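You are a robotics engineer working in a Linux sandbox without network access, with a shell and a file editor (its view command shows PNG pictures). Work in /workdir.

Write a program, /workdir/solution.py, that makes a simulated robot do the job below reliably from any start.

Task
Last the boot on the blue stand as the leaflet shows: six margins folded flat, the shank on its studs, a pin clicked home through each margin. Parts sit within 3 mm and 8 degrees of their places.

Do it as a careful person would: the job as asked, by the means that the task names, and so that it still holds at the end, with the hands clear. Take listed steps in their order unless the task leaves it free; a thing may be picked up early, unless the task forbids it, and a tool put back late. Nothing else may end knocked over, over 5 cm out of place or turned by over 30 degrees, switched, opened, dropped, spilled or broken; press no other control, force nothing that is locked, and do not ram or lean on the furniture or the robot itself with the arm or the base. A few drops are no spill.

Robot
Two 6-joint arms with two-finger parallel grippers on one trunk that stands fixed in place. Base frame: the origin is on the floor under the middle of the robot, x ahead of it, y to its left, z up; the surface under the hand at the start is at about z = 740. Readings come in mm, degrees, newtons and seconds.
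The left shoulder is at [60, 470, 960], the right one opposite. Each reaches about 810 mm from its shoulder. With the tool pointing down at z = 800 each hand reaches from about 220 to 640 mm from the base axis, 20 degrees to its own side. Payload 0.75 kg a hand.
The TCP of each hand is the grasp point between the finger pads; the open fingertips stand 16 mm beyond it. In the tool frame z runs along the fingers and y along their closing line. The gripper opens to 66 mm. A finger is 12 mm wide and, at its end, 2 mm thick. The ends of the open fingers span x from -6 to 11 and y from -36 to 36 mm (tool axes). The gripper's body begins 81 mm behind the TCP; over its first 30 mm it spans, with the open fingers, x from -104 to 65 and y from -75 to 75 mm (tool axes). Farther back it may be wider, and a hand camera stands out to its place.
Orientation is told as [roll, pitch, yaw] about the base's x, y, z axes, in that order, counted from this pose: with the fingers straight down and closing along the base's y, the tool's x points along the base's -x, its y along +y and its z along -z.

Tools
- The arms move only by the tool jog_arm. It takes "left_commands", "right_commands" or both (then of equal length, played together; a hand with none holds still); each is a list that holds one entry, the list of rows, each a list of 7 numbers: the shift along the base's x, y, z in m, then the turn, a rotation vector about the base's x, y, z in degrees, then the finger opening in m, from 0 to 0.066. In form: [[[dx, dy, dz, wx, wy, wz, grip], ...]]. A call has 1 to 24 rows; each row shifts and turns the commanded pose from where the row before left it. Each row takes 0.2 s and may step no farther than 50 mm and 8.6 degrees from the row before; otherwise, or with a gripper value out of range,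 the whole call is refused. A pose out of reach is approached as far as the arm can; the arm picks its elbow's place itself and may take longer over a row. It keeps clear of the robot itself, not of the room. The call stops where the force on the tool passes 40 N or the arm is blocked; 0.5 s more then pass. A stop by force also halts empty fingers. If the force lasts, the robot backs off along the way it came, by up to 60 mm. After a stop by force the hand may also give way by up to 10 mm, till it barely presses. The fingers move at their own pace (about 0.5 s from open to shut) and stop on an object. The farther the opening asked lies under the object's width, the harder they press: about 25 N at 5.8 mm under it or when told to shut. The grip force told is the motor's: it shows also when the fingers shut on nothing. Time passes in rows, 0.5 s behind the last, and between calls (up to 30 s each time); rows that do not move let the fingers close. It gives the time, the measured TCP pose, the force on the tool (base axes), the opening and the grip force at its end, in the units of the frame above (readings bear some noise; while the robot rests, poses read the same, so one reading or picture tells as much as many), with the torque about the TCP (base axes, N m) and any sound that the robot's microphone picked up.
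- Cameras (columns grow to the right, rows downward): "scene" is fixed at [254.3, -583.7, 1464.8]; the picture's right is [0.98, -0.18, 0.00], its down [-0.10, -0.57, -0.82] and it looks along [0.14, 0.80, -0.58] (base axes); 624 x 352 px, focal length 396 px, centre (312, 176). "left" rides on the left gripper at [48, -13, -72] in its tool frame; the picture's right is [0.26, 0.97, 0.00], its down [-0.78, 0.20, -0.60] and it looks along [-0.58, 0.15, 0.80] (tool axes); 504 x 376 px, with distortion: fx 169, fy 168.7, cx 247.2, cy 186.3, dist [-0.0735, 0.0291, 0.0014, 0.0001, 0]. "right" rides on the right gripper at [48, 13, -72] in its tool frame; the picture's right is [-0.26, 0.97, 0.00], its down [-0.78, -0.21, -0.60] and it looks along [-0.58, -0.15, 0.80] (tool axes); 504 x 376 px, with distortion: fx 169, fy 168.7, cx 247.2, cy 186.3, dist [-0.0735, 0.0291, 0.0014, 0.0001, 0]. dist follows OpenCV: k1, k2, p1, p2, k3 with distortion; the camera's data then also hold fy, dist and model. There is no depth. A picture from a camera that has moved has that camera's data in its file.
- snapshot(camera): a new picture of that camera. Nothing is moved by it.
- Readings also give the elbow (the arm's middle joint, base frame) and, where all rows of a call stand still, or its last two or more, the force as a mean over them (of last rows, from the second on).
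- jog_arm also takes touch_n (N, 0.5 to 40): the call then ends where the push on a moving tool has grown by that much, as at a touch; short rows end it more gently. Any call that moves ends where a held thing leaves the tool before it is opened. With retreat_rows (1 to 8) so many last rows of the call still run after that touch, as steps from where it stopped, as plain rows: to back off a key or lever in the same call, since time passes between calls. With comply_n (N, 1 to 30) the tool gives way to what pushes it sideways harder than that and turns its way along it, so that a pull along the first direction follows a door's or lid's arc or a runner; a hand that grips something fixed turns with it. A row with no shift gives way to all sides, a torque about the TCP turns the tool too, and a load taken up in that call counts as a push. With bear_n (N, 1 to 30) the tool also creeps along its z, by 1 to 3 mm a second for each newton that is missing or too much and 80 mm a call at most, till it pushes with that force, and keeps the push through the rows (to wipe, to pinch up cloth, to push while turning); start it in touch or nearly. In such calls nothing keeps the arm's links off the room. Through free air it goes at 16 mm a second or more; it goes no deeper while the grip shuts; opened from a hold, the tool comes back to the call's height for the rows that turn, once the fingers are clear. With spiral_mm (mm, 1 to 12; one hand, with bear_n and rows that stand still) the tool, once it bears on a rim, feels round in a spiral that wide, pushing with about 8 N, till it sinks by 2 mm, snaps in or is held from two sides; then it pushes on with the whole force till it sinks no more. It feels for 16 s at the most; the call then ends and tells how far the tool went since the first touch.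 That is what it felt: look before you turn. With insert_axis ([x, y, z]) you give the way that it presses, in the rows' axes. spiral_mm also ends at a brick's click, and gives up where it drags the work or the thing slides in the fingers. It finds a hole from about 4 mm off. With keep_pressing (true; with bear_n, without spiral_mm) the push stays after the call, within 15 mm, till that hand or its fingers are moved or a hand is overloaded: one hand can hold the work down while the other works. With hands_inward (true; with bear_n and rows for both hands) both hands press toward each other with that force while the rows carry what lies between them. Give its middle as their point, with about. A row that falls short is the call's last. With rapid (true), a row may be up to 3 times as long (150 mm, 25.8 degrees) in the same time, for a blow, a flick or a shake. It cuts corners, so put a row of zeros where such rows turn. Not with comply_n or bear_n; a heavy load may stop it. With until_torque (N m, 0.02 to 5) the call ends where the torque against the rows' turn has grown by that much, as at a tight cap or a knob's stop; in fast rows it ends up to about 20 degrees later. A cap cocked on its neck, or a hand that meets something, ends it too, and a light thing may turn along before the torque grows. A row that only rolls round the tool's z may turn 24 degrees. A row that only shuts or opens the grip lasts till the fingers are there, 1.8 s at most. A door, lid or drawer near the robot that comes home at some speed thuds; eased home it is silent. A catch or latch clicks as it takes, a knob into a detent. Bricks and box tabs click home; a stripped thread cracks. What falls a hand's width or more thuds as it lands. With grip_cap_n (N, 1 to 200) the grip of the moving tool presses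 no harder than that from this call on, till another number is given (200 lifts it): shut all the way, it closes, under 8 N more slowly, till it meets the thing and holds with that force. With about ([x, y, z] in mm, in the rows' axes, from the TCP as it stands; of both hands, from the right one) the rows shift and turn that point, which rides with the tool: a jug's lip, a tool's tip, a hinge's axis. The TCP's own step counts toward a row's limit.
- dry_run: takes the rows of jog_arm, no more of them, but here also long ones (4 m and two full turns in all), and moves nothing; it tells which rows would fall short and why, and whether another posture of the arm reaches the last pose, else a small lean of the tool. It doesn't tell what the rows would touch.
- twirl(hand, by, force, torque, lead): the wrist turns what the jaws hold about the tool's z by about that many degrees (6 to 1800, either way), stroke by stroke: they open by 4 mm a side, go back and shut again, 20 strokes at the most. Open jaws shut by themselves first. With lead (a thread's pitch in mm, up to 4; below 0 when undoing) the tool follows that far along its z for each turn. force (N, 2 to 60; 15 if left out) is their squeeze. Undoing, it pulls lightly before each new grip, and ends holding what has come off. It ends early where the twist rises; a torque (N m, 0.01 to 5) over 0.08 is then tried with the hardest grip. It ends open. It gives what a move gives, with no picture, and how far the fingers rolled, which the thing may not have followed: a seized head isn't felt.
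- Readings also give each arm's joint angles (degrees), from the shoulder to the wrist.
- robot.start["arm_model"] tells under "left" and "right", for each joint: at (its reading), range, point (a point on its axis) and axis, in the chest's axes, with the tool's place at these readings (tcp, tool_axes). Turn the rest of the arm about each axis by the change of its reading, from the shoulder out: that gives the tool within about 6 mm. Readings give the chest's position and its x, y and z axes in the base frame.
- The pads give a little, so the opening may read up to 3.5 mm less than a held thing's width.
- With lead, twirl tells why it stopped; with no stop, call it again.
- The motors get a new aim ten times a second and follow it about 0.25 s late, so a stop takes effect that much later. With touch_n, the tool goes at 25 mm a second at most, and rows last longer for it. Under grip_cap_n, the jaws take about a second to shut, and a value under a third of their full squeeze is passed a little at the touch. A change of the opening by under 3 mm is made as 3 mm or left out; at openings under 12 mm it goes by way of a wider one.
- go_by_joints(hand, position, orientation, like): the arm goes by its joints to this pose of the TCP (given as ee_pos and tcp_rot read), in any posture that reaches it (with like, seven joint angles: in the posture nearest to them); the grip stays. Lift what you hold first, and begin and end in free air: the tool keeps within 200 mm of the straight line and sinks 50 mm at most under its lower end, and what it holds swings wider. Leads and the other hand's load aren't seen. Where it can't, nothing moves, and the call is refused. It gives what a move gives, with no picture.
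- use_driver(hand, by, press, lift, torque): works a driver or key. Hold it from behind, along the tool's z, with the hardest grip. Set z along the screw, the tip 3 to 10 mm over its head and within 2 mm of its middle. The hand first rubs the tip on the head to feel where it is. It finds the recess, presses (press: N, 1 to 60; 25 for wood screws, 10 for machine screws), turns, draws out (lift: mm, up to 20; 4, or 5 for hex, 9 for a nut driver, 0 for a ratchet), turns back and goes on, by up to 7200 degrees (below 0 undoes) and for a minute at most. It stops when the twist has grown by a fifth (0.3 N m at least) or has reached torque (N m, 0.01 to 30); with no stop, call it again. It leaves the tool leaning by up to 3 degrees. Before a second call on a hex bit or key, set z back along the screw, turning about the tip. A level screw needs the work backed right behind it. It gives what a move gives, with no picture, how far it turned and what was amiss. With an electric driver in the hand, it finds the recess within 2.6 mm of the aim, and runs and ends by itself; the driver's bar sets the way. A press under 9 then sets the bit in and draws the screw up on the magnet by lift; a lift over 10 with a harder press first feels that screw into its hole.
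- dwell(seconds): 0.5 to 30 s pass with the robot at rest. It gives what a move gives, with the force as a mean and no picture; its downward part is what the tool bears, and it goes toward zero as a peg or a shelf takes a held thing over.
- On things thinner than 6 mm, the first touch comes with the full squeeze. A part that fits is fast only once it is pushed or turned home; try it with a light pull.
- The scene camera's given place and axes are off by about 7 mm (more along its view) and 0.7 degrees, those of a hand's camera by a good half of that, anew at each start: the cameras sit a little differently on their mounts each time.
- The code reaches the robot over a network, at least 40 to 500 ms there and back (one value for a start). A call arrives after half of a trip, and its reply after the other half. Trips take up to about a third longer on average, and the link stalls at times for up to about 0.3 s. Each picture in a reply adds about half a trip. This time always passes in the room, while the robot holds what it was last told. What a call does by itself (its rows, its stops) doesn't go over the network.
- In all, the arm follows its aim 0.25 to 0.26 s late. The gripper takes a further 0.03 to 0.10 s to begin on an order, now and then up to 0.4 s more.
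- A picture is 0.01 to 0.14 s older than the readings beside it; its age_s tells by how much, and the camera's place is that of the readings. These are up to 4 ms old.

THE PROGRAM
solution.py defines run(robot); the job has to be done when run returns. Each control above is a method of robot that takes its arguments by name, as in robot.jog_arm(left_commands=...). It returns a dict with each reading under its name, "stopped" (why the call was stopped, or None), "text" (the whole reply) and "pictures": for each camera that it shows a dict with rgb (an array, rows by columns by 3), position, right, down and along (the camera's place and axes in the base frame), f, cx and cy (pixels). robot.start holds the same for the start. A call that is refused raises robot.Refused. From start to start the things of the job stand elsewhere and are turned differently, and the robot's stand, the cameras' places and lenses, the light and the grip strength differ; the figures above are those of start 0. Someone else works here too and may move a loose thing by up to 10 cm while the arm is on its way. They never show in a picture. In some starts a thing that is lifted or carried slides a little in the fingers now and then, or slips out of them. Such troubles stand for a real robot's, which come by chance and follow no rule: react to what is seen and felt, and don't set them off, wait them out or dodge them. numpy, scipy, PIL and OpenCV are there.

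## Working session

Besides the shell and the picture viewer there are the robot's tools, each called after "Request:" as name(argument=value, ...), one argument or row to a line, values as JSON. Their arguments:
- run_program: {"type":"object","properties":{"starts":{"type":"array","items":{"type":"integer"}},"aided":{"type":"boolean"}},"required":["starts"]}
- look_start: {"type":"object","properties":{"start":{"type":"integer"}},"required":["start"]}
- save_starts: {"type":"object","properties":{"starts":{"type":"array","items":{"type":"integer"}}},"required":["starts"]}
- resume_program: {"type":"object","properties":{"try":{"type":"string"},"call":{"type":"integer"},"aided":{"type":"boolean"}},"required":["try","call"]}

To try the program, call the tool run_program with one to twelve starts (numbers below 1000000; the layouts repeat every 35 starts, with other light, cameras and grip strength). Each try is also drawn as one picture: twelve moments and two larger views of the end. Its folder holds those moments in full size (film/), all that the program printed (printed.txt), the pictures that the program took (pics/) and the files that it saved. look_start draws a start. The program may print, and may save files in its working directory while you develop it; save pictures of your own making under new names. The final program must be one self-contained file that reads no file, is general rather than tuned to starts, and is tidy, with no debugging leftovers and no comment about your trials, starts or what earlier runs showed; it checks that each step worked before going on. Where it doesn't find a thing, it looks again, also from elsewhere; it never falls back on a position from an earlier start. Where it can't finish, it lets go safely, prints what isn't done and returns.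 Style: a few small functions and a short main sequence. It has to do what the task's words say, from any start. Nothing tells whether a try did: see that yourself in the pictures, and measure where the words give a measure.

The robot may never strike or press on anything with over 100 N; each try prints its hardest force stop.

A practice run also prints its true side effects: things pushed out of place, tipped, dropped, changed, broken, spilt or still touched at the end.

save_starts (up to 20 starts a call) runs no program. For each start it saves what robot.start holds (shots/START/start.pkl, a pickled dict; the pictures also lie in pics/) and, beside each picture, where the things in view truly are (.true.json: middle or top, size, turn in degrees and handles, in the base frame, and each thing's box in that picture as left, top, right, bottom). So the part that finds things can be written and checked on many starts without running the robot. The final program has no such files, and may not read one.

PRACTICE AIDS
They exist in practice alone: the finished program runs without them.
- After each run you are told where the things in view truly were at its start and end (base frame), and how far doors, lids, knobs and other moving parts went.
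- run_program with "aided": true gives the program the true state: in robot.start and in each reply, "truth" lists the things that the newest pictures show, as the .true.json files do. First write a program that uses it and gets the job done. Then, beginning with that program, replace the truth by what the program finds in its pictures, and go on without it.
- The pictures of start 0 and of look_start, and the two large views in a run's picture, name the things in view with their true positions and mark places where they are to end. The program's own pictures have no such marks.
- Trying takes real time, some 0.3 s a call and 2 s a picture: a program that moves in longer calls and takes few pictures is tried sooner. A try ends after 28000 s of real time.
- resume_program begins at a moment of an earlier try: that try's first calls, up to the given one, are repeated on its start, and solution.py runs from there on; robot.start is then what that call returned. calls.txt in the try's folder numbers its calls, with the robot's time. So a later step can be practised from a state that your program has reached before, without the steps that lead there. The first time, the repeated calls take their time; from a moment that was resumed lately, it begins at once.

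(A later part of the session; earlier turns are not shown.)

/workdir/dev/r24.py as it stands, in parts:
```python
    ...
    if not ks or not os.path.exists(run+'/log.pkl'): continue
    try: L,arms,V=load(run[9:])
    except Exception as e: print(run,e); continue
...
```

View /workdir/v/a.png

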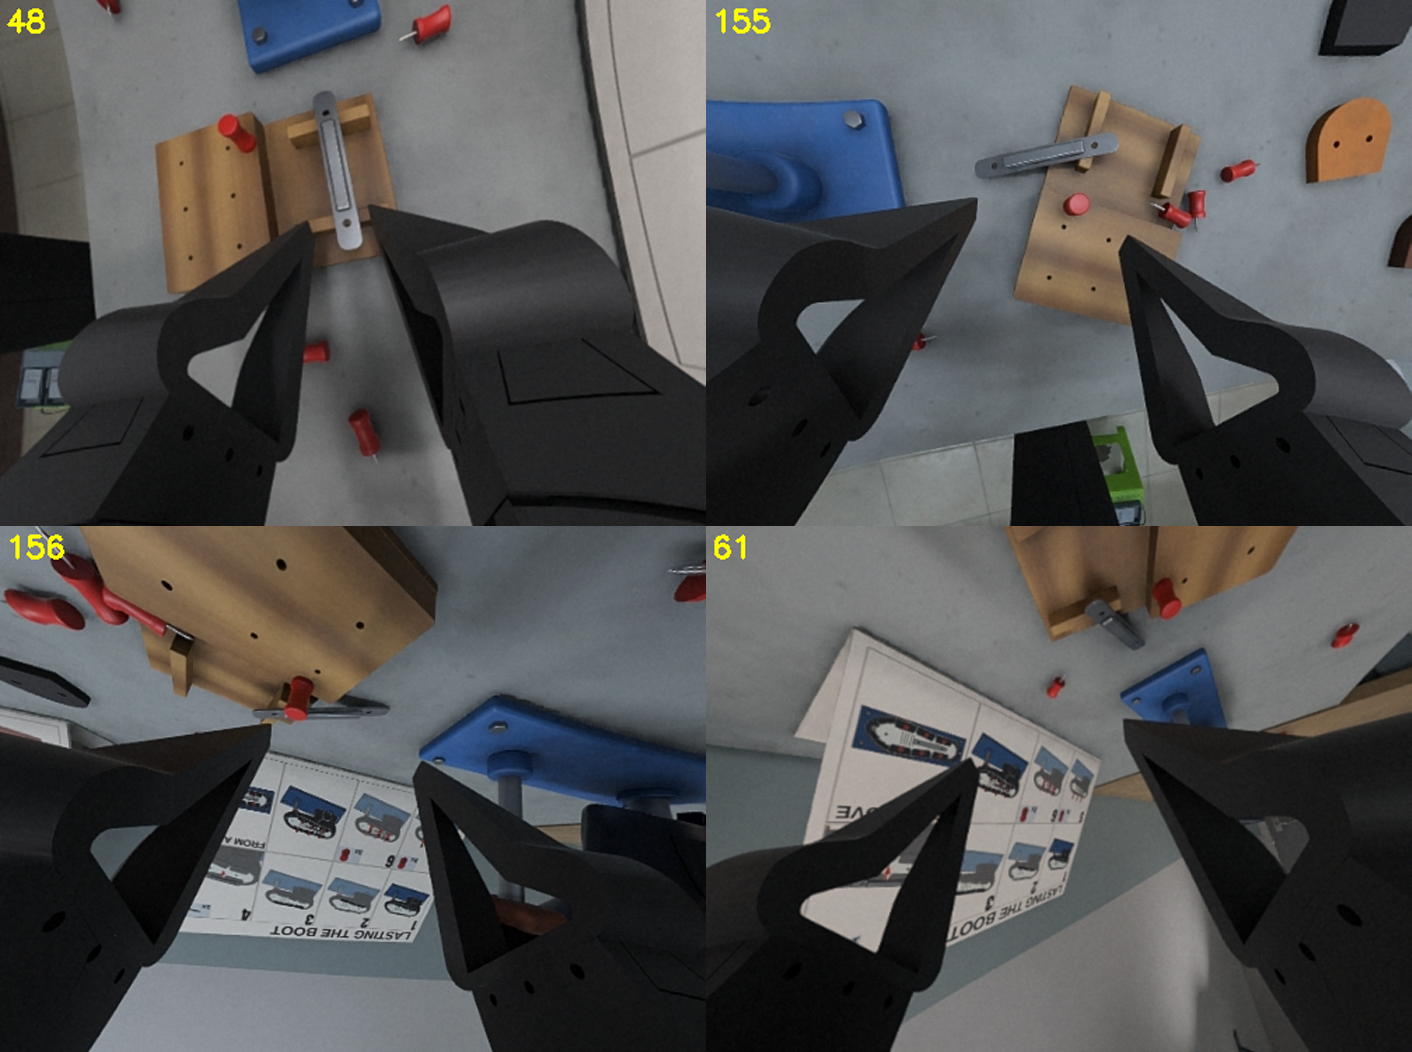

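```bash
cd /workdir/dev && cat r18.py; python r18.py 037_start612 198 245 TIP 2>&1 | awk '{printf "%s | ", $0; if (NR%2==0) print ""}'; echo; sed -n '/take right h-91/,/rake \[/p' ../runs/037_start612/printed.txt | cut -c1-150; sed -i 's/^for run in sorted(glob.glob(.*$/for run in sorted(glob.glob("\/workdir\/runs\/03[0-7]_*\/log.pkl")):\n    run=run[:-8]/; s/load(run\[9:\])/load(run[14:])/' r24.py; python r24.py
```

```text
from off import *
L,arms,V=load(sys.argv[1]); a,b=int(sys.argv[2]),int(sys.argv[3]); pt=np.array(eval(sys.argv[4]),float)
for m in L['moves']:
    if a<=m['call']<=b:
        t=chain(SHOULDER[m['side']]+m['error'][12:],m['raw']+m['error'][:6])[0]
        print(m['call'],m['side'][0],t(pt).round(1),'w%.1f'%m['width'],m['force'])
198 r [506.4 -62.4 780.5] w12.5 [ 18.   10.4 -10.1] | 199 r [566.8  18.7 925.4] w12.5 [ 3.3  0.9 -8.5] | 
200 r [573.4  29.3 855. ] w12.5 [ 0.8 -1.3  4.7] | 201 r [584.6  62.3 848. ] w12.5 [-15.7 -15.2   9.2] | 
202 r [582.8  63.6 847.5] w12.5 [-17.4 -12.7   7.7] | 203 r [582.3  63.6 828. ] w12.5 [-8.3 -5.8  7.2] | 
204 r [582.2  63.  823.6] w12.5 [2.6 1.6 4. ] | 205 r [582.5  63.1 822.5] w12.5 [-3.4 -1.7  7.6] | 
206 r [582.8  63.1 822.4] w12.5 [-1.2 -0.2  6.9] | 207 r [582.8  63.1 822.3] w12.5 [12.8 10.7 -5.4] | 
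208 r [561.1  -7.1 819. ] w12.5 [ 17.3  13.  -11.9] | 209 r [554.7 -39.3 820. ] w12.5 [ 15.8  11.7 -11.7] | 
210 r [554.6 -39.5 820.5] w12.5 [ 3.9  3.8 -2.5] | 211 r [554.2 -39.6 837.3] w12.5 [ 15.8   8.7 -12. ] | 
212 r [594.2  58.7 849.3] w12.5 [-16.3 -13.6   7.9] | 213 r [594.6  59.6 848.8] w12.5 [-17.1 -14.8   8.5] | 
214 r [590.7  61.2 845.3] w12.5 [3.9 3.2 2.3] | 215 r [594.6  57.  844.9] w12.5 [-14.3 -10.3   4.9] | 
216 r [594.9  59.2 847.7] w12.5 [-8.9 -8.1  5.1] | 217 r [595.4  60.5 831.9] w12.5 [-16.2 -12.4  10. ] | 
218 r [595.   61.  829.9] w12.5 [-5.8 -6.1  7.2] | 219 r [594.2  61.6 826.2] w12.5 [-7.4 -8.   6.5] | 
220 r [593.8  61.9 821.5] w12.5 [-16.7 -14.2   9. ] | 221 r [592.9  62.3 817. ] w12.5 [-13.  -11.3   8.1] | 
222 r [592.6  62.9 816. ] w12.5 [-1.4 -2.8  6. ] | 223 r [592.5  63.6 815.6] w12.5 [-1.6 -4.3  6.9] | 
224 r [592.   63.7 815.2] w12.5 [ 7.2  3.1 -6.2] | 225 r [567.4  -2.8 819.3] w12.5 [ 16.9  13.8 -11.8] | 
226 r [556.4 -36.7 820.4] w12.5 [ 16.3  11.  -11.1] | 227 r [556.3 -36.8 820.5] w12.5 [-1.9 -2.1 -3.6] | 
228 r [555.5 -37.1 844.1] w12.5 [ 14.9   9.1 -11.9] | 229 r [571.9  67.2 853. ] w12.5 [-14.8 -14.5   8.6] | 
230 r [571.6  66.1 849.3] w12.5 [1.  1.9 3.6] | 231 r [570.9  65.6 848. ] w12.5 [-0.9 -0.3  3.9] | 
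232 r [571.5  65.5 827.7] w12.5 [-13.8 -12.2  10.2] | 233 r [570.4  65.2 817.5] w12.5 [-15.7 -13.7   9.1] | 
234 r [569.6  64.8 810.4] w12.5 [-15.1 -12.7   9.9] | 235 r [569.2  64.1 802.4] w12.5 [-14.5 -12.8  10.5] | 
236 r [568.8  63.2 796.4] w12.5 [-11.5  -9.3   9.9] | 237 r [568.3  62.7 790. ] w12.5 [-6.8 -6.1  9.2] | 
238 r [567.2  61.5 781.7] w12.5 [-13.7 -11.6  10. ] | 239 r [567.   61.2 781.1] w12.5 [-6.9 -6.2  2.2] | 
240 r [557.5  -9.8 778.3] w12.5 [ 15.7  12.6 -13.8] | 241 r [554.5 -40.2 781.2] w12.5 [ 14.8  11.4 -13. ] | 
242 r [554.3 -40.7 780.9] w12.5 [ 9.3  6.7 -7.4] | 243 r [552.3 -41.7 800.5] w12.5 [ 13.7   7.6 -13.2] | 
244 r [518.  -56.1 922.2] w12.5 [-16.3  -9.7   1.8] | 245 r [509.5 -60.7 793.3] w12.5 [-16.8 -10.1   6.1] | 

[198 407s] take right h-91 t-42 w12.5 held [35.3  0.  39.9] a-138 TRUE [512.0, -22.0, 762.0] y-91.0 t0
[206 427s]   touch right [740.1, 739.2, 739.2]
[223 459s]   touch right [746.5, 742.7, 737.9, 733.3, 732.4, 732.1]
[238 488s]   touch right [733.7, 726.3, 718.1, 712.1, 705.6, 697.0]
[243 501s] rake [588.  64. 744.]
030_start100 36 abs 0.41 each [0.41 0.5 ] rel [0.49 0.58] mean [0.45 0.54] (919.0, -90.0, 0)
030_start101 33 abs 0.37 each [0.37 0.48] rel [0.44 0.56] mean [0.43 0.53] (919.0, 90.0, 0)
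030_start103 36 abs 0.40 each [0.41 0.48] rel [0.47 0.52] mean [0.4 0.5] (919.0, -90.0, 0)
030_start104 64 abs 0.25 each [0.25 0.44] rel [0.36 0.58] mean [0.31 0.49] (919.0, -90.0, 0)
030_start79 33 abs 0.26 each [0.26 0.45] rel [0.35 0.53] mean [0.33 0.51] (919.0, 90.0, 0)
030_start83 34 abs 0.52 each [0.52 0.56] rel [0.58 0.63] mean [0.56 0.61] (919.0, 90.0, 0)
030_start88 36 abs 0.26 each [0.26 0.45] rel [0.31 0.5 ] mean [0.27 0.47] (919.0, -90.0, 0)
030_start90 36 abs 0.39 each [0.39 0.5 ] rel [0.44 0.55] mean [0.38 0.53] (919.0, -90.0, 0)
030_start92 33 abs 0.31 each [0.31 0.43] rel [0.38 0.5 ] mean [0.38 0.48] (919.0, 91.0, 0)
030_start93 53 abs 0.38 each [0.41 0.5 ] rel [0.49 0.57] mean [0.42 0.51] (919.0, 90.0, 0)
030_start94 73 abs 0.22 each [0.22 0.44] rel [0.27 0.5 ] mean [0.23 0.45] (919.0, -90.0, 0)
030_start96 33 abs 0.47 each [0.47 0.51] rel [0.56 0.59] mean [0.47 0.55] (919.0, 89.0, 0)
033_start107 68 abs 0.39 each [0.39 0.48] rel [0.43 0.52] mean [0.36 0.49] (919.0, -90.0, 0)
033_start122 52 abs 0.37 each [0.37 0.54] rel [0.42 0.59] mean [0.34 0.51] (919.0, 90.0, 0)
033_start123 52 abs 0.30 each [0.3  0.46] rel [0.33 0.5 ] mean [0.26 0.48] (919.0, -90.0, 0)
033_start124 100 abs 0.39 each [0.45 0.48] rel [0.53 0.55] mean [0.47 0.51] (919.0, 90.0, 0)
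033_start128 36 abs 0.32 each [0.4  0.55] rel [0.46 0.61] mean [0.31 0.52] (919.0, 90.0, 0)
033_start93 52 abs 0.35 each [0.4  0.52] rel [0.47 0.59] mean [0.38 0.51] (919.0, 90.0, 0)
034_start106 33 abs 0.49 each [0.53 0.52] rel [0.58 0.56] mean [0.52 0.55] (919.0, 89.0, 0)
034_start114 33 abs 0.19 each [0.19 0.38] rel [0.28 0.48] mean [0.24 0.46] (919.0, 90.0, 0)
034_start114 53 abs 0.21 each [0.21 0.41] rel [0.29 0.49] mean [0.28 0.46] (919.0, -90.0, 0)
034_start117 33 abs 0.33 each [0.33 0.42] rel [0.36 0.47] mean [0.33 0.44] (919.0, 90.0, 0)
034_start132 36 abs 0.50 each [0.51 0.54] rel [0.56 0.59] mean [0.47 0.56] (919.0, 90.0, 0)
034_start133 54 abs 0.38 each [0.38 0.48] rel [0.41 0.51] mean [0.36 0.48] (919.0, 90.0, 0)
034_start157 52 abs 0.39 each [0.45 0.56] rel [0.49 0.59] mean [0.44 0.52] (919.0, 90.0, 0)
034_start159 68 abs 0.38 each [0.38 0.45] rel [0.44 0.5 ] mean [0.43 0.48] (919.0, 90.0, 0)
034_start163 36 abs 0.26 each [0.31 0.46] rel [0.36 0.52] mean [0.28 0.43] (919.0, 90.0, 0)
037_start193 57 abs 0.13 each [0.13 0.38] rel [0.18 0.45] mean [0.15 0.4 ] (919.0, -90.0, 0)
037_start193 83 abs 0.16 each [0.16 0.42] rel [0.21 0.49] mean [0.15 0.43] (919.0, -90.0, 0)
037_start247 77 abs 0.41 each [0.41 0.47] rel [0.49 0.54] mean [0.45 0.51] (919.0, -91.0, 0)
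037_start344 36 abs 0.54 each [0.54 0.54] rel [0.62 0.61] mean [0.54 0.58] (919.0, 90.0, 0)
037_start364 39 abs 0.32 each [0.32 0.45] rel [0.39 0.52] mean [0.35 0.51] (919.0, 90.0, 0)
037_start378 60 abs 0.43 each [0.43 0.5 ] rel [0.51 0.58] mean [0.44 0.55] (919.0, -90.0, 0)
037_start379 37 abs 0.39 each [0.39 0.46] rel [0.46 0.51] mean [0.41 0.49] (919.0, 90.0, 0)
037_start385 36 abs 0.35 each [0.35 0.48] rel [0.42 0.54] mean [0.36 0.52] (919.0, 89.0, 0)
037_start404 132 abs 0.44 each [0.46 0.48] rel [0.53 0.55] mean [0.48 0.53] (919.0, -90.0, 0)
037_start439 91 abs 0.31 each [0.35 0.42] rel [0.45 0.53] mean [0.32 0.49] (919.0, -90.0, 0)
037_start542 88 abs 0.41 each [0.42 0.52] rel [0.47 0.57] mean [0.36 0.53] (919.0, -90.0, 0)
037_start577 73 abs 0.31 each [0.36 0.5 ] rel [0.44 0.58] mean [0.38 0.5 ] (919.0, -90.0, 0)
```

```bash
cd /workdir && wc -l src/*.py && cat mk.sh && cat src/p7_job.py
```

```text
    38 src/dbg.py
  1619 src/lib.py
   290 src/p1_arm.py
   175 src/p2_room.py
   179 src/p3_see.py
   134 src/p4_cal.py
   223 src/p5_find.py
   364 src/p6_handle.py
   254 src/p7_job.py
    15 src/t1.py
    70 src/t2.py
    21 src/t3.py
    23 src/t4.py
  3405 total
#!/bin/sh
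cd /workdir && cat src/p[0-9]*.py > src/lib.py && cat src/lib.py src/dbg.py "$@" > solution.py && python -c "import ast;ast.parse(open('solution.py').read())"
# ---------------------------------------------------------------- the steps of the job

HINGES = np.array([[-40.3, -53, 2], [-35.5, 0, 2], [-31, 53, 2], [39.3, -53, 2], [35.8, 0, 2], [31.6, 53, 2]])


def shut_fingers_over(room, places):
    """Bring the left hand's shut fingers over the first of these places. Gives tool axes that suit them all."""
    arm, distance = room.left, room.obstacles(but=places[-1])
    _, axes = cheapest(((sum(strain(arm, placed(TIP, at + 28 * UP, attitude(heading, tilt)), distance, 0) for at in places)
                         + ((tilt - 12) / 12) ** 2 + (heading / 60) ** 2, attitude(heading, tilt))
                        for heading, tilt in product(range(-90, 46, 15), range(5, 36, 10))), 'the left hand does not reach the sole')
    over = placed(TIP, places[0] + 28 * UP, axes)
    if arm.opening == 0 and norm(arm.tool.at - over.at) < 130 and norm(rotvec(arm.tool.axes @ axes.T)) < 20:
        arm.glide(over, step=15)
    else:
        travel(arm, room, over)
        arm.grip(0)
    arm.settle(over, within=1.5)
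    return axes


def fold(room, k):
    """Sweep a margin over with the shut fingers and press it down. True if it then lies low."""
    arm, inward = room.left, np.array([-np.sign(HINGES[k, 0]), 0, 0])
    outside, over, down = (room.boot(HINGES[k] + ahead * inward + height * UP) for ahead, height in ((-15, 10), (6, 10), (12, 5)))
    axes = shut_fingers_over(room, [outside, down])
    tip = corner(arm.tool)
    arm.glide(placed(TIP, outside, axes), step=4)
    arm.glide(placed(TIP, over, axes), step=4, touching=True)
    arm.glide(placed(tip, down, axes), step=4, touching=True)
    arm.touch(tip)
    arm.press(-14 * UP, tip)
    height = arm.tool(tip)[2] - SOLE
    arm.rise(36)
    return height < 5


def covered(room, view, k):
    """Whether a margin covers the white insole to both sides of its hole."""
    grey = view.colours(room.boot(np.array([[DOTS[k] + [0, y, 2] for y in (-12, -8, 8, 12)],
                                            [[x, y, 0] for x in (-8, 8) for y in (-88, -80)]]))).mean(2)
    return np.median(grey[0]) < 0.6 * np.median(grey[1])


def fold_side(room, margins):
    for _ in range(3):
        low = [fold(room, k) for k in margins]
        view = look(room.left, room, room.boot([0, -10, 0]), 150, held_like(-80, 10), 15)
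        margins = [k for k, flat in zip(margins, low) if not (flat and covered(room, view, k))]
        if not margins:
            return
    raise Trouble('a margin will not lie flat')


def seek(room, clear, sinks):
    """Carry the held part to its berth and set it down from this height, at the likeliest spot left, till it sinks."""
    arm = room.left
    _, berth = easiest_berth(room, arm.kind, arm.held)
    home, drift = berth(arm.held.at), np.zeros(3)
    spots = level_grid(ORIGIN, (10, 5), 0.5).reshape(-1, 3)
    odds = (1 + norm(spots / [3.5, 2, 1]) ** 2) ** -2.5
    spots = spots @ rz(bearing(berth.axes[:, 1]) - 90).T
    travel(arm, room, berth.moved((clear + 20) * UP))
    for count in range(20):
        if count % 4 == 0:
            look_at_hold(arm)
        point = arm.held(arm.kind.ends[1] * (arm.kind is PIN))
        hole = placed(arm.held.at, home, berth.axes)(point)
        spot = spots[((norm(spots[:, None] - spots) < 1.6) @ odds).argmax()]
        over = placed(point, hole + spot - drift + (clear + 2) * UP, berth.axes)
        arm.glide(over.moved(UP), step=4)
        arm.settle(over, point, 0.7)
        if norm(arm.tool(point) - over(point)) > 5:
            raise Trouble('the %s is held up over its place' % arm.kind.name)
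        arm.glide(placed(point, over(point) - 5 * UP, arm.tool.axes), step=2, touching=True)
        if sinks(arm, point, hole[2]):
            return
        landed = (arm.tool(point) - hole) * [1, 1, 0]
        odds, drift = odds * (1 - 0.9 * np.exp(-(norm(spots - landed) / 1.8) ** 4)), drift + (landed - spot).clip(-2, 2) / 2
        arm.rise(7)
        check_hold(arm)
    raise Trouble('the %s does not go in' % arm.kind.name)


def shank_sinks(arm, point, seat):
    return arm.touch(point, 5.) - seat < 3.3


def pin_sinks(arm, point, home):
    """Push harder and harder while the pin's point is deeper than it could be beside the hole, slides in the grip allowed for."""
    start, clicks = arm.tool(point), arm.clicks
    for force in range(6, 28, 3):
        arm.press(-force * UP, point)
        if arm.clicks > clicks:
            arm.press(-min(force, 21) * UP, point)
            return True
        if force in (12, 27):
            arm.relax()
            look_at_hold(arm)
        at = arm.tool(arm.held(PIN.ends[1]))
        if at[2] - home > (9.8 if force < 12 else 6.3) or norm((at - start)[:2]) > 4.5:
            return False
    return True


def press_on(room, at, force):
    """Press with the shut fingers on something whose top is at this place, till it clicks or bears that force.
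    Gives whether it has clicked, and how far it went down."""
    arm = room.left
    axes, clicks = shut_fingers_over(room, [at]), arm.clicks
    arm.glide(placed(TIP, at + 7 * UP, axes))
    arm.settle(placed(TIP, at + 7 * UP, axes))
    arm.touch(TIP)
    for push in range(10, force + 1, 3):
        arm.press(-push * UP, TIP)
        if arm.clicks > clicks or arm.stopped:
            break
    sunk = at[2] - arm.tool(TIP)[2]
    arm.rise()
    return arm.clicks > clicks, sunk


def studs_show(room, view):
    """Whether the brass of both studs shows."""
    patches = [view.colours(level_grid(room.boot(stud + 2 * UP), (1.5, 1.5), 0.5)) for stud in DOTS[7:]]
    return all(((patch[..., :2].mean(2) - patch[..., 2]) / (patch.mean(2) + 30)).max() > 0.2 for patch in patches)


def set_shank(room):
    fetch(room, SHANK, locate_shank(room, room.shank))
    seek(room, 7, shank_sinks)
    let_go(room.left, 7)
    press_on(room, room.boot(SEAT + 3 * UP), 10)
    views = list(boot_views(room))
    seat = Pose(room.boot(SEAT), room.boot.axes @ rz(-90))
    score, seen = best_shank(views, seat, (8, 8), 0.5, range(8), range(-6, 7, 2))
    if score < 1 or norm(seen.at - seat.at) > 4 or not any(studs_show(room, view) for view in views):
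        raise Trouble('the shank is not on its studs')
    room.seated = True


def next_pin(room):
    """The pose of the pin to go for. One left on the sole comes first; those on the block, which may shift, come last."""
    def rank(pin):
        return pin[2] < SOLE, sum(norm(pin - tried) < 15 for tried in room.tried), pin[2] > TRAY - 1, pin[0]
    if not room.pins:
        raise Trouble('no more pins are to be seen')
    at = min(room.pins, key=rank)
    room.tried.append(at)
    return locate_pin(room, at)


def stands_over(pin, home):
    return upright(pin) and norm((pin.at - home)[:2]) < 5 and abs(pin.at[2] - home[2]) < 9


def push_in(room, pin):
    """Fetch a pin and push it into the next hole. True if it has clicked."""
    fetch(room, PIN, pin)
    clicks = room.left.clicks
    seek(room, 11.5, pin_sinks)
    let_go(room.left)
    return room.left.clicks > clicks


def press_home(room, home):
    """Press on a pin that stands in its hole, till it clicks or bears the whole push as low as a pin that is home."""
    room.pins.append(home + 3 * UP)
    if not stands_over(locate_pin(room, room.pins[-1]), home):
        raise Trouble('the pin does not stand in its hole')
    clicked, sunk = press_on(room, home + 14 * UP, 31)
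    if not (clicked or 2.5 < sunk < 8):
        raise Trouble('the pin has not clicked')
    room.pins = [pin for pin in room.pins if norm(pin - home) > 14]


def set_pin(room):
    hole, pin = next_hole(room), next_pin(room)
    home = room.boot(DOTS[hole] + HOME * UP)
    if stands_over(pin, home) or not push_in(room, pin):
        press_home(room, home)
    room.pinned.append(hole)


def inspect(room):
    """Look at the finished work, and press again on a pin that stands high."""
    seen = triangulate(list(boot_views(room)))
    for hole in room.pinned:
        home = room.boot(DOTS[hole] + HOME * UP)
        pin = min(seen, key=lambda at: norm(at - home), default=ORIGIN)
        if norm(pin - home) > 12:
            print('the pin in hole %d has clicked, but the last look does not show it' % (hole + 1))
        elif pin[2] - home[2] > 2.5:
            press_on(room, home + 12 * UP, 22)


def prepare(room):
    survey(room, calibrate(room))


def free_hands(room):
    """Lay down whatever is held and take the hands away."""
    for arm in room.arms:
        arm.relax()
        if joints_for(arm.shoulder, arm.tool.moved(HOVER)) is not None:
            arm.glide(arm.tool.moved(HOVER))
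    for arm in room.arms:
        if arm.held:
            lay_down(arm, room)
        park(arm, room)


def persist(step, room, *details, attempts=8):
    """Do a step; when it goes wrong, free the hands, look round and begin it again."""
    for attempt in range(1, attempts + 1):
        try:
            if attempt > 1:
                room.rounds += 1
                free_hands(room)
                if room.shank:
                    look_round(room)
            return step(room, *details)
        except Trouble as trouble:
            print('%s, attempt %d: %s' % (step.__name__, attempt, trouble))
            if attempt == attempts:
                raise


def left_to_do(room):
    steps_left = {'folding the margins': not room.folded, 'the shank': not room.seated,
                  '%d of the pins' % (6 - len(room.pinned)): len(room.pinned) < 6, 'putting the block back': room.block_home}
    return [step for step, left in steps_left.items() if left]


def run(robot):
    room = Room(robot)
    try:
        persist(prepare, room, attempts=3)
        persist(fold_side, room, [0, 1, 2])
        persist(fold_side, room, [3, 4, 5])
        room.folded = True
        persist(gather, room, attempts=13)
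        persist(set_shank, room)
        for _ in range(6):
            persist(set_pin, room)
        inspect(room)
        if room.block_home:
            persist(return_block, room, attempts=2)
    except (Trouble, robot.Refused) as trouble:
        print('Stopped, as %s. Not done: %s.' % (trouble, ', '.join(left_to_do(room))))
    try:
        persist(free_hands, room, attempts=3)
    except (Trouble, robot.Refused) as trouble:
        print('The hands are not parked, as %s.' % trouble)
```

```bash
cd /workdir && cat src/p6_handle.py
```

```text
# ---------------------------------------------------------------- handling the parts

# rest: how high its middle lies over what bears it; bite: how far the fingertips reach below that; width: the least
# opening of a sound grip; ends: its outermost points; grips: the hand's headings against it and its tilts; ready: the
# grips to set it with.
Kind = namedtuple('Kind', 'name rest bite width ends grips ready grip_cost locate spot berths')
SEAT = np.array([0.35, 19.1, 2.])        # the shank's middle on its studs, told like the boot's boxes
HOVER = 30 * UP                          # where the hand pauses over a grip
HOME = 13.                               # the height of a pin head's middle over the insole once it has clicked


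def lean(held):
    """The angle from the tool's x to a held part's axis, towards the tool's z."""
    return bearing(held.axes[::2, 0])


def level_tilt(held):
    """The hand's tilt at which a held part is level."""
    return (80 - lean(held)) % 180 - 80


def pin_berths(room, held):
    """The tool poses that have the held pin home in the next hole."""
    home = room.boot(DOTS[next_hole(room)] + HOME * UP)
    if not 28 < lean(held) < 66:
        return []
    return [placed(held.at, home, attitude(heading, 90 - lean(held))) for heading in range(-90, 91, 15)]


def shank_berths(room, held):
    """The tool poses that have the held shank on its studs; none if the fingertips would meet the insole first."""
    yaw = bearing(room.boot.axes @ (DOTS[8] - DOTS[7]))
    tools = [placed(held.at, room.boot(SEAT), attitude(yaw + half, level_tilt(held))) for half in (0, 180)]
    return [tool for tool in tools if tool(corner(tool))[2] > SOLE - 2.5]


def next_hole(room):
    return next(k for k in (3, 4, 5, 0, 1, 2) if k not in room.pinned)


def pin_grip_cost(pin, slant, tilt):
    return (((tilt - 12) / 45) ** 2 + min(12 * slant ** 2, 4) + 6 * (slant > 0.5) + 5 * (0.8 < slant < 0.95)
            + in_tray(pin) * (12 * (slant < 0.8) + (max(0, abs(tilt) - 25) / 3) ** 2))


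def shank_grip_cost(shank, slant, tilt):
    """Off its rails, slanted fingers ride up over the shank's thin edge."""
    return ((tilt - 12) / 12) ** 2 + (25 if abs(shank.at[2] - RAILS) < 6 else 200) * slant ** 2


PIN = Kind('pin', 6., 5., 9., np.array([[-10, 0, 0], [22, 0, 0]]),
           list(product((0, 12, 25, 45, 65, 80, 100, 115, 135, 155, 168), (0, 180), range(-35, 56, 10))), [(180, -35)],
           pin_grip_cost, lambda room, pin: locate_pin(room, pin.at), spot_pin, pin_berths)
SHANK = Kind('shank', 2., 3.5, 9.5, np.array([[-48, 0, 0], [48, 0, 0]]),
             list(product((0, 15, 30, 150, 165), (0, 180), range(-10, 41, 5))), [(0, 15), (180, 15)],
             shank_grip_cost, locate_shank, spot_shank, shank_berths)


def upright(part):
    return abs(part.axes[2, 0]) > 0.8


def grip_pose(kind, part, skew, tilt):
    """The tool pose for a grip at this angle to a part: by its sides or, at about a right angle, by its ends.
    The fingertips reach well past a pin that stands."""
    depth = (kind.bite + 2 * upright(part) - TIP_EDGE[0] * abs(np.sin(tilt * RAD))) / np.cos(tilt * RAD)
    endwise = abs(np.sin(skew * RAD) * part.axes[:2, 0] @ part.axes[:2, 0]) > 0.8
    axes = attitude(bearing(part.axes[:, 0]) + skew, tilt)
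    return placed(TIP - depth * UP, part(kind.ends.mean(0) * endwise) + 4 * upright(part) * axes[:, 2] * [1, 1, 0], axes)


def gape(tool, part):
    """How far the fingers open for a grip."""
    return np.clip(10 + 38 * abs(part.axes[:, 0] @ tool.axes[:, 1]), 26, 44)


def in_hand(tool, part):
    """A part's pose in the tool frame once the pads have centred and squared it, unless they hold it by its ends."""
    local = tool.inverse() * part
    return local if abs(local.axes[1, 0]) > 0.9 else Pose(local.at * [1, 0, 1], ry(-bearing(local.axes[::2, 0])))


def easiest_berth(room, kind, held):
    distance = room.obstacles()
    return min(((strain(room.left, tool.moved(7 * UP), distance, 20), tool) for tool in kind.berths(room, held)),
               key=lambda option: option[0], default=(np.inf, None))


def grip_options(room, kind, part):
    """Cost, arm, tool pose, and whether the part can be set from that grip without being laid down again."""
    distance, clear = room.obstacles(but=part.at), (1 + max(0, TABLE + kind.rest - part.at[2])) * UP
    grips = product(range(0, 180, 15), (0, 180), (-35, 35, 45, 55)) if upright(part) else kind.grips
    for (skew, half, tilt), arm in product(grips, room.arms):
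        tool = grip_pose(kind, part, skew + half, tilt)
        opening = gape(tool, part)
        cost = strain(arm, tool.moved(clear), distance, opening) / 2
        if cost < np.inf:
            closing = np.linspace(opening, 20 if opening > 40 else 12, 4)[1:]
            cost += max(strain(arm, tool.moved(clear), distance, width) for width in closing) / 2
            cost += strain(arm, tool.moved(HOVER), distance, opening) / 2
            cost += kind.grip_cost(part, abs(part.axes[:, 0] @ tool.axes[:, 1]), tilt)
            cost += sum(6 for bad in room.mishaps if norm(bad.at - tool.at) < 20 and norm(rotvec(bad.axes @ tool.axes.T)) < 18)
            cost += 2 - 2 * unit(tool.axes[:2, 2]) @ unit((part.at - arm.shoulder)[:2]) if upright(part) else 0
            held = in_hand(tool, part)
            yield cost + 8 + (max(0, -35 - level_tilt(held), level_tilt(held) - 55) / 4) ** 2, arm, tool, False
            if arm is room.left and opening < 28:
                yield cost + easiest_berth(room, kind, held)[0] / 2, arm, tool, True


def check_hold(arm):
    if arm.width < arm.kind.width:
        raise Trouble('the %s has slipped' % arm.kind.name)


def look_at_hold(arm):
    """Make sure that the part is still in the fingers, and see how far along it has slid."""
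    check_hold(arm)
    part = arm.tool * arm.held
    slide = part.inverse()(arm.kind.spot(arm.snap(), part, part.axes).at)[0]
    arm.held = arm.held.moved(slide * arm.held.axes[:, 0])


def leverage(room, spot, pin):
    """The share of a push at this spot that keeps the block from tipping when the pin is pulled."""
    held, pulled = (np.r_[at[:2] + [52, 120], [52, 30] - at[:2]] for at in room.block.inverse()([spot, pin]))
    return (held / pulled.clip(1)).min()


def hold_block(arm, room, pin):
    """Press the block down with the shut fingers, near a pin and clear of the other hand."""
    distance, spots = room.obstacles(arm=room.other(arm)), room.block(level_grid(np.array([0, -86, 2]), (42, 28), 7.))
    tools = [placed(TIP, at, attitude(*hold)) for at in spots.reshape(-1, 3) if norm(at - pin) > 20 and leverage(room, at, pin) > 0.45
             for hold in product(range(-100, 101, 20), range(15, 66, 10))]
    _, tool = cheapest(((strain(arm, tool, distance, 0) + strain(arm, tool.moved(HOVER), distance, 0)
                         + 6 / leverage(room, tool(TIP), pin) ** 2, tool) for tool in tools),
                       'the %s hand does not reach the block' % arm.side)
    arm.opening = 0.
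    drive(arm, room, tool.moved(HOVER))
    arm.glide(tool.moved(3 * UP))
    if abs(arm.touch(corner(tool)) - RAILS) > 6:
        raise Trouble('the block is not where it was')
    arm.press(-27 * UP, corner(tool))


def pull_out(arm, room, pin):
    """Grip a pin that stands in the held-down block and pull steadily; let go if it stays or the block tips. Gives its new pose."""
    helper = room.other(arm)
    hold_block(helper, room, pin.at)
    arm.grip(0)
    held, level = arm.tool.inverse() * pin, helper.tool(TIP)[2]
    for force in np.linspace(10, 24, 24):
        arm.press(force * UP, held.at)
        helper.send([], hold=20)
        arm.send([], hold=1)
        tipped, risen = helper.tool(TIP)[2] > level + 4, arm.tool(held.at)[2] > pin.at[2] + 16
        if tipped or risen:
            break
    if tipped or not risen:
        arm.touch(held.at, 4.)
        let_go(arm)
    helper.rise(15)
    return arm.tool * held


def take(arm, room, kind, part, tool):
    """Pick a part up after a last look at it; off the rails the fingertips feel for its height. False for a poor grip."""
    room.mishaps.append(tool)
    arm.opening = gape(tool, part)
    travel(arm, room, tool.moved(HOVER))
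    seen = kind.spot(arm.snap(), part, tool.axes if upright(part) else rz(bearing(part.axes[:, 0])))
    tool, tip = tool.moved(seen.at - part.at), corner(tool)
    arm.glide(tool.moved(10 * UP))
    arm.settle(tool.moved(10 * UP))
    arm.glide(tool.moved(UP), step=3, touching=True)
    if abs(seen.at[2] - RAILS) > 6 and abs(seen.axes[2, 0]) < 0.1:
        seen = Pose(np.r_[seen.at[:2], arm.touch(tip) + kind.rest], seen.axes)
        arm.press(-2 * UP, tip, ahead=0.)
    else:
        arm.settle(tool, within=0.6)
    if upright(seen) and RAILS < seen.at[2] < RAILS + 30 and seen.axes[2, 0] < 0:
        seen = pull_out(arm, room, seen)
    elif arm.tool(tip)[2] < max(tool(tip)[2], TABLE) + 3.5:
        arm.grip(0)
    if arm.opening or arm.width < kind.width:
        arm.grip(gape(tool, part))
        arm.glide(arm.tool.moved(HOVER), step=8)
        return False
    arm.kind, arm.held = kind, in_hand(arm.tool, seen)
    room.pins = [pin for pin in room.pins if norm(pin - part.at) > 14]
    arm.glide(arm.tool.moved(HOVER), step=8)
    check_hold(arm)
    room.mishaps.pop()
    return True


def let_go(arm, play=15):
    arm.relax()
    arm.grip(arm.width + play)
    arm.held = None
    arm.glide(arm.tool.moved(HOVER), step=8)


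def laying_options(arm, room):
    """Cost and tool pose for laying the held part on a free spot where the left hand gets a good grip."""
    distance, kind, held = room.obstacles(), arm.kind, arm.held
    around = level_grid(kind.ends.mean(0), (kind.ends[1, 0] - kind.ends.mean(0)[0] + 26, 28), 14.).reshape(-1, 3)
    for x, y, heading in product(range(-150, 51, 33), range(-410, 81, 35), range(-180, 180, 20)):
        spot = room.boot([x, y, TABLE - SOLE + kind.rest])
        tool = placed(held.at, spot, attitude(heading, np.clip(level_tilt(held), -38, 58)))
        tool = tool.moved(max(0, TABLE - tool(corner(tool))[2]) * UP)
        part = Pose(spot, rz(bearing(tool.axes @ held.axes[:, 0])))
        if max(stretch(arm, tool), stretch(room.left, tool) - 130) < 590 and distance(part(around)).min() > kind.rest - 0.1:
            onward = min(strain(room.left, grip_pose(kind, part, *grip).moved(UP), distance, 26) for grip in kind.ready)
            aside = max(room.overhang(end) for end in part(around)) / 10 + ((y + 150) / 200) ** 2
            yield min(onward, 200) + aside + strain(arm, tool.moved(2 * UP), distance, 26), tool


def lay_down(arm, room):
    """Lay the held part on the table. Gives its pose there."""
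    _, tool = cheapest(laying_options(arm, room), 'there is no free spot on the table')
    travel(arm, room, tool.moved(HOVER))
    arm.glide(tool.moved(3 * UP))
    arm.touch(TIP, 4.)
    at = arm.tool * arm.held
    part = Pose(np.r_[at.at[:2], TABLE + arm.kind.rest], rz(bearing(at.axes[:, 0])))
    let_go(arm)
    if arm.kind is PIN:
        room.pins.append(part.at)
    return part


def fetch(room, kind, part):
    """Get a part into the left hand so that it can be set, by way of the table if need be."""
    for _ in range(5):
        _, arm, tool, ready = cheapest(grip_options(room, kind, part), 'no hand gets a grip on the %s' % kind.name)
        if take(arm, room, kind, part, tool):
            if ready and arm.width < 15 and easiest_berth(room, kind, arm.held)[0] < np.inf:
                return
            part = lay_down(arm, room)
        part = kind.locate(room, part)
    raise Trouble('the left hand gets no good grip on the %s' % kind.name)


# ---------------------------------------------------------------- raking in pins that lie out of reach

REACH = 685.      # how far from its shoulder, seen from above, the right hand grips a pin with ease


def beyond_reach(room, at):
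    return norm((at - room.right.shoulder)[:2]) - REACH


def far_pins(room):
    """The pins on the table behind the boot that lie at the end of the right hand's reach, or beyond it."""
    return [pin for pin in room.pins if pin[0] > room.boot.at[0] + 55 and pin[2] < TRAY and beyond_reach(room, pin) > -25]


def shift_block(room, way):
    """Push the block this far along itself: nearer by the wall of its tray, or back by its near side."""
    arm, distance, block = room.right, room.obstacles(), room.block
    options = []
    for x, aside, tilt in product(range(-15, 16, 5), range(-60, 1, 10), range(15, 46, 5)):
        tool = placed(TIP, block([x, -36, -8] if way < 0 else [x, -132, -13]), attitude(bearing(-block.axes[:, 0]) + aside, tilt))
        options.append((strain(arm, tool, distance, 0) + (x / 5) ** 2 + (aside / 20) ** 2, tool))
    _, tool = cheapest(options, 'the right hand does not reach the block')
    arm.opening = 0.
    travel(arm, room, tool.moved(HOVER))
    arm.glide(tool.moved(10 * UP))
    arm.settle(tool.moved(10 * UP))
    for gone in (0, way + 6 * np.sign(way), way - 2 * np.sign(way)):
        arm.glide(tool.moved(gone * block.axes[:, 1]), step=3, touching=True)
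    room.block = block.moved(way * block.axes[:, 1])
    arm.rise()


def take_rake(room):
    """Grip the shank by one end, so aslant that it will hang from the outstretched hand. Gives the pose of that grip."""
    arm, shank, distance = room.right, locate_shank(room, room.shank), room.obstacles()
    tools = [grip_pose(SHANK, shank, half, -42).moved(39 * rz(half) @ shank.axes[:, 0] - 3 * UP) for half in (0, 180)]
    _, tool = cheapest(((strain(arm, tool.moved(6 * UP), distance, 26), tool) for tool in tools), 'the shank cannot serve as a rake')
    if not take(arm, room, SHANK, shank, tool):
        raise Trouble('the right hand gets no grip on the end of the shank')
    return shank * arm.held.inverse()


def stroke_options(room, pin, end):
    """Cost, the tool pose that has the rake's end on the table behind a pin, and the pull from there."""
    arm, distance, floor = room.right, room.obstacles(but=pin), np.r_[pin[:2], TABLE + 2]

    def outcome(pull):
        track = np.linspace(floor, floor + pull, 6)[:, None] + level_grid(ORIGIN, (18, 18), 6.).reshape(-1, 3)
        crowded = np.mean(distance(track.reshape(-1, 3)).reshape(6, -1) < 1.9, 1)
        return 150 * crowded.mean() + 60 * crowded[-1] + max(0, beyond_reach(room, pin + pull)) / 4 + norm(pull) / 100
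    for way in (-rz(angle)[:, 0] for angle in range(20, 111, 5)):
        pull = min((way * length for length in range(40, 111, 10)), key=outcome)
        worth = outcome(pull)
        for aside, tilt, behind in product(range(-30, 31, 10), (60, 64, 68, 72), (24, 18, 14, 11, 8)):
            tool = placed(end, floor - behind * way, attitude(bearing(-way) + aside, tilt))
            cost = strain(arm, tool, distance, 12) + strain(arm, tool.moved(pull + behind * way), distance, 12) / 2
            yield cost + worth + (aside / 12) ** 2 + ((tilt - 60) / 6) ** 2 + ((24 - behind) / 4) ** 2, tool, pull + behind * way


def rake(room, pin):
    """Draw a pin nearer with three strokes side by side, as far as there is room for them."""
    arm, distance = room.right, room.obstacles(but=pin)
    end = max(arm.held(SHANK.ends), key=lambda point: point[2])
    _, tool, pull = cheapest(stroke_options(room, pin, end), 'the rake does not reach the pin')
    travel(arm, room, tool.moved(HOVER + pull / 3))
    for aside in (0, 12, -12):
        start = tool.moved(aside * np.cross(UP, unit(pull)))
        clear = distance(np.linspace(start(end), tool(end) + pull, 12)).min() > 1.9
        if aside == 0 or clear and joints_for(arm.shoulder, start) is not None:
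            arm.glide(start.moved(22 * UP))
            arm.settle(start.moved(22 * UP), end, 1.)
            arm.glide(start.moved(2 * UP), step=3, touching=True)
            floor = arm.touch(end, 3.)
            arm.relax()
            arm.glide(tool.moved(pull + (floor - TABLE) * UP), step=3, touching=True)
            arm.rise(22)
            check_hold(arm)


def put_back(room, grip):
    """Set the held part down where it was taken."""
    arm = room.right
    travel(arm, room, grip.moved(HOVER))
    arm.glide(grip.moved(8 * UP))
    arm.settle(grip.moved(8 * UP))
    arm.glide(grip.moved(UP), step=3, touching=True)
    let_go(arm)


def gather(room):
    """Lay the far pins nearer, while the shank is still free to rake in those that no hand gets.
    A block that leaves no room within reach behind it is first drawn a little nearer."""
    while room.gatherings < 12 and far_pins(room):
        room.gatherings += 1
        pin = locate_pin(room, far_pins(room)[0])
        cost, arm, tool, _ = min(grip_options(room, PIN, pin), key=lambda option: option[0], default=[np.inf] * 4)
        if cost < 30:
            if take(arm, room, PIN, pin, tool):
                lay_down(arm, room)
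            continue
        if room.block and not room.block_home and beyond_reach(room, room.block([0, 30, 0])) > -35:
            room.block_home = room.block
            shift_block(room, -30)
        else:
            grip = take_rake(room)
            rake(room, pin.at)
            put_back(room, grip)
        look_round(room)


def return_block(room):
    """Push the block back to the place that it was drawn from."""
    for _ in range(3):
        look_round(room)
        way = room.block.inverse()(room.block_home.at)[1]
        if way < 12:
            return
        shift_block(room, way)
    raise Trouble('the block is not back in its place')
```

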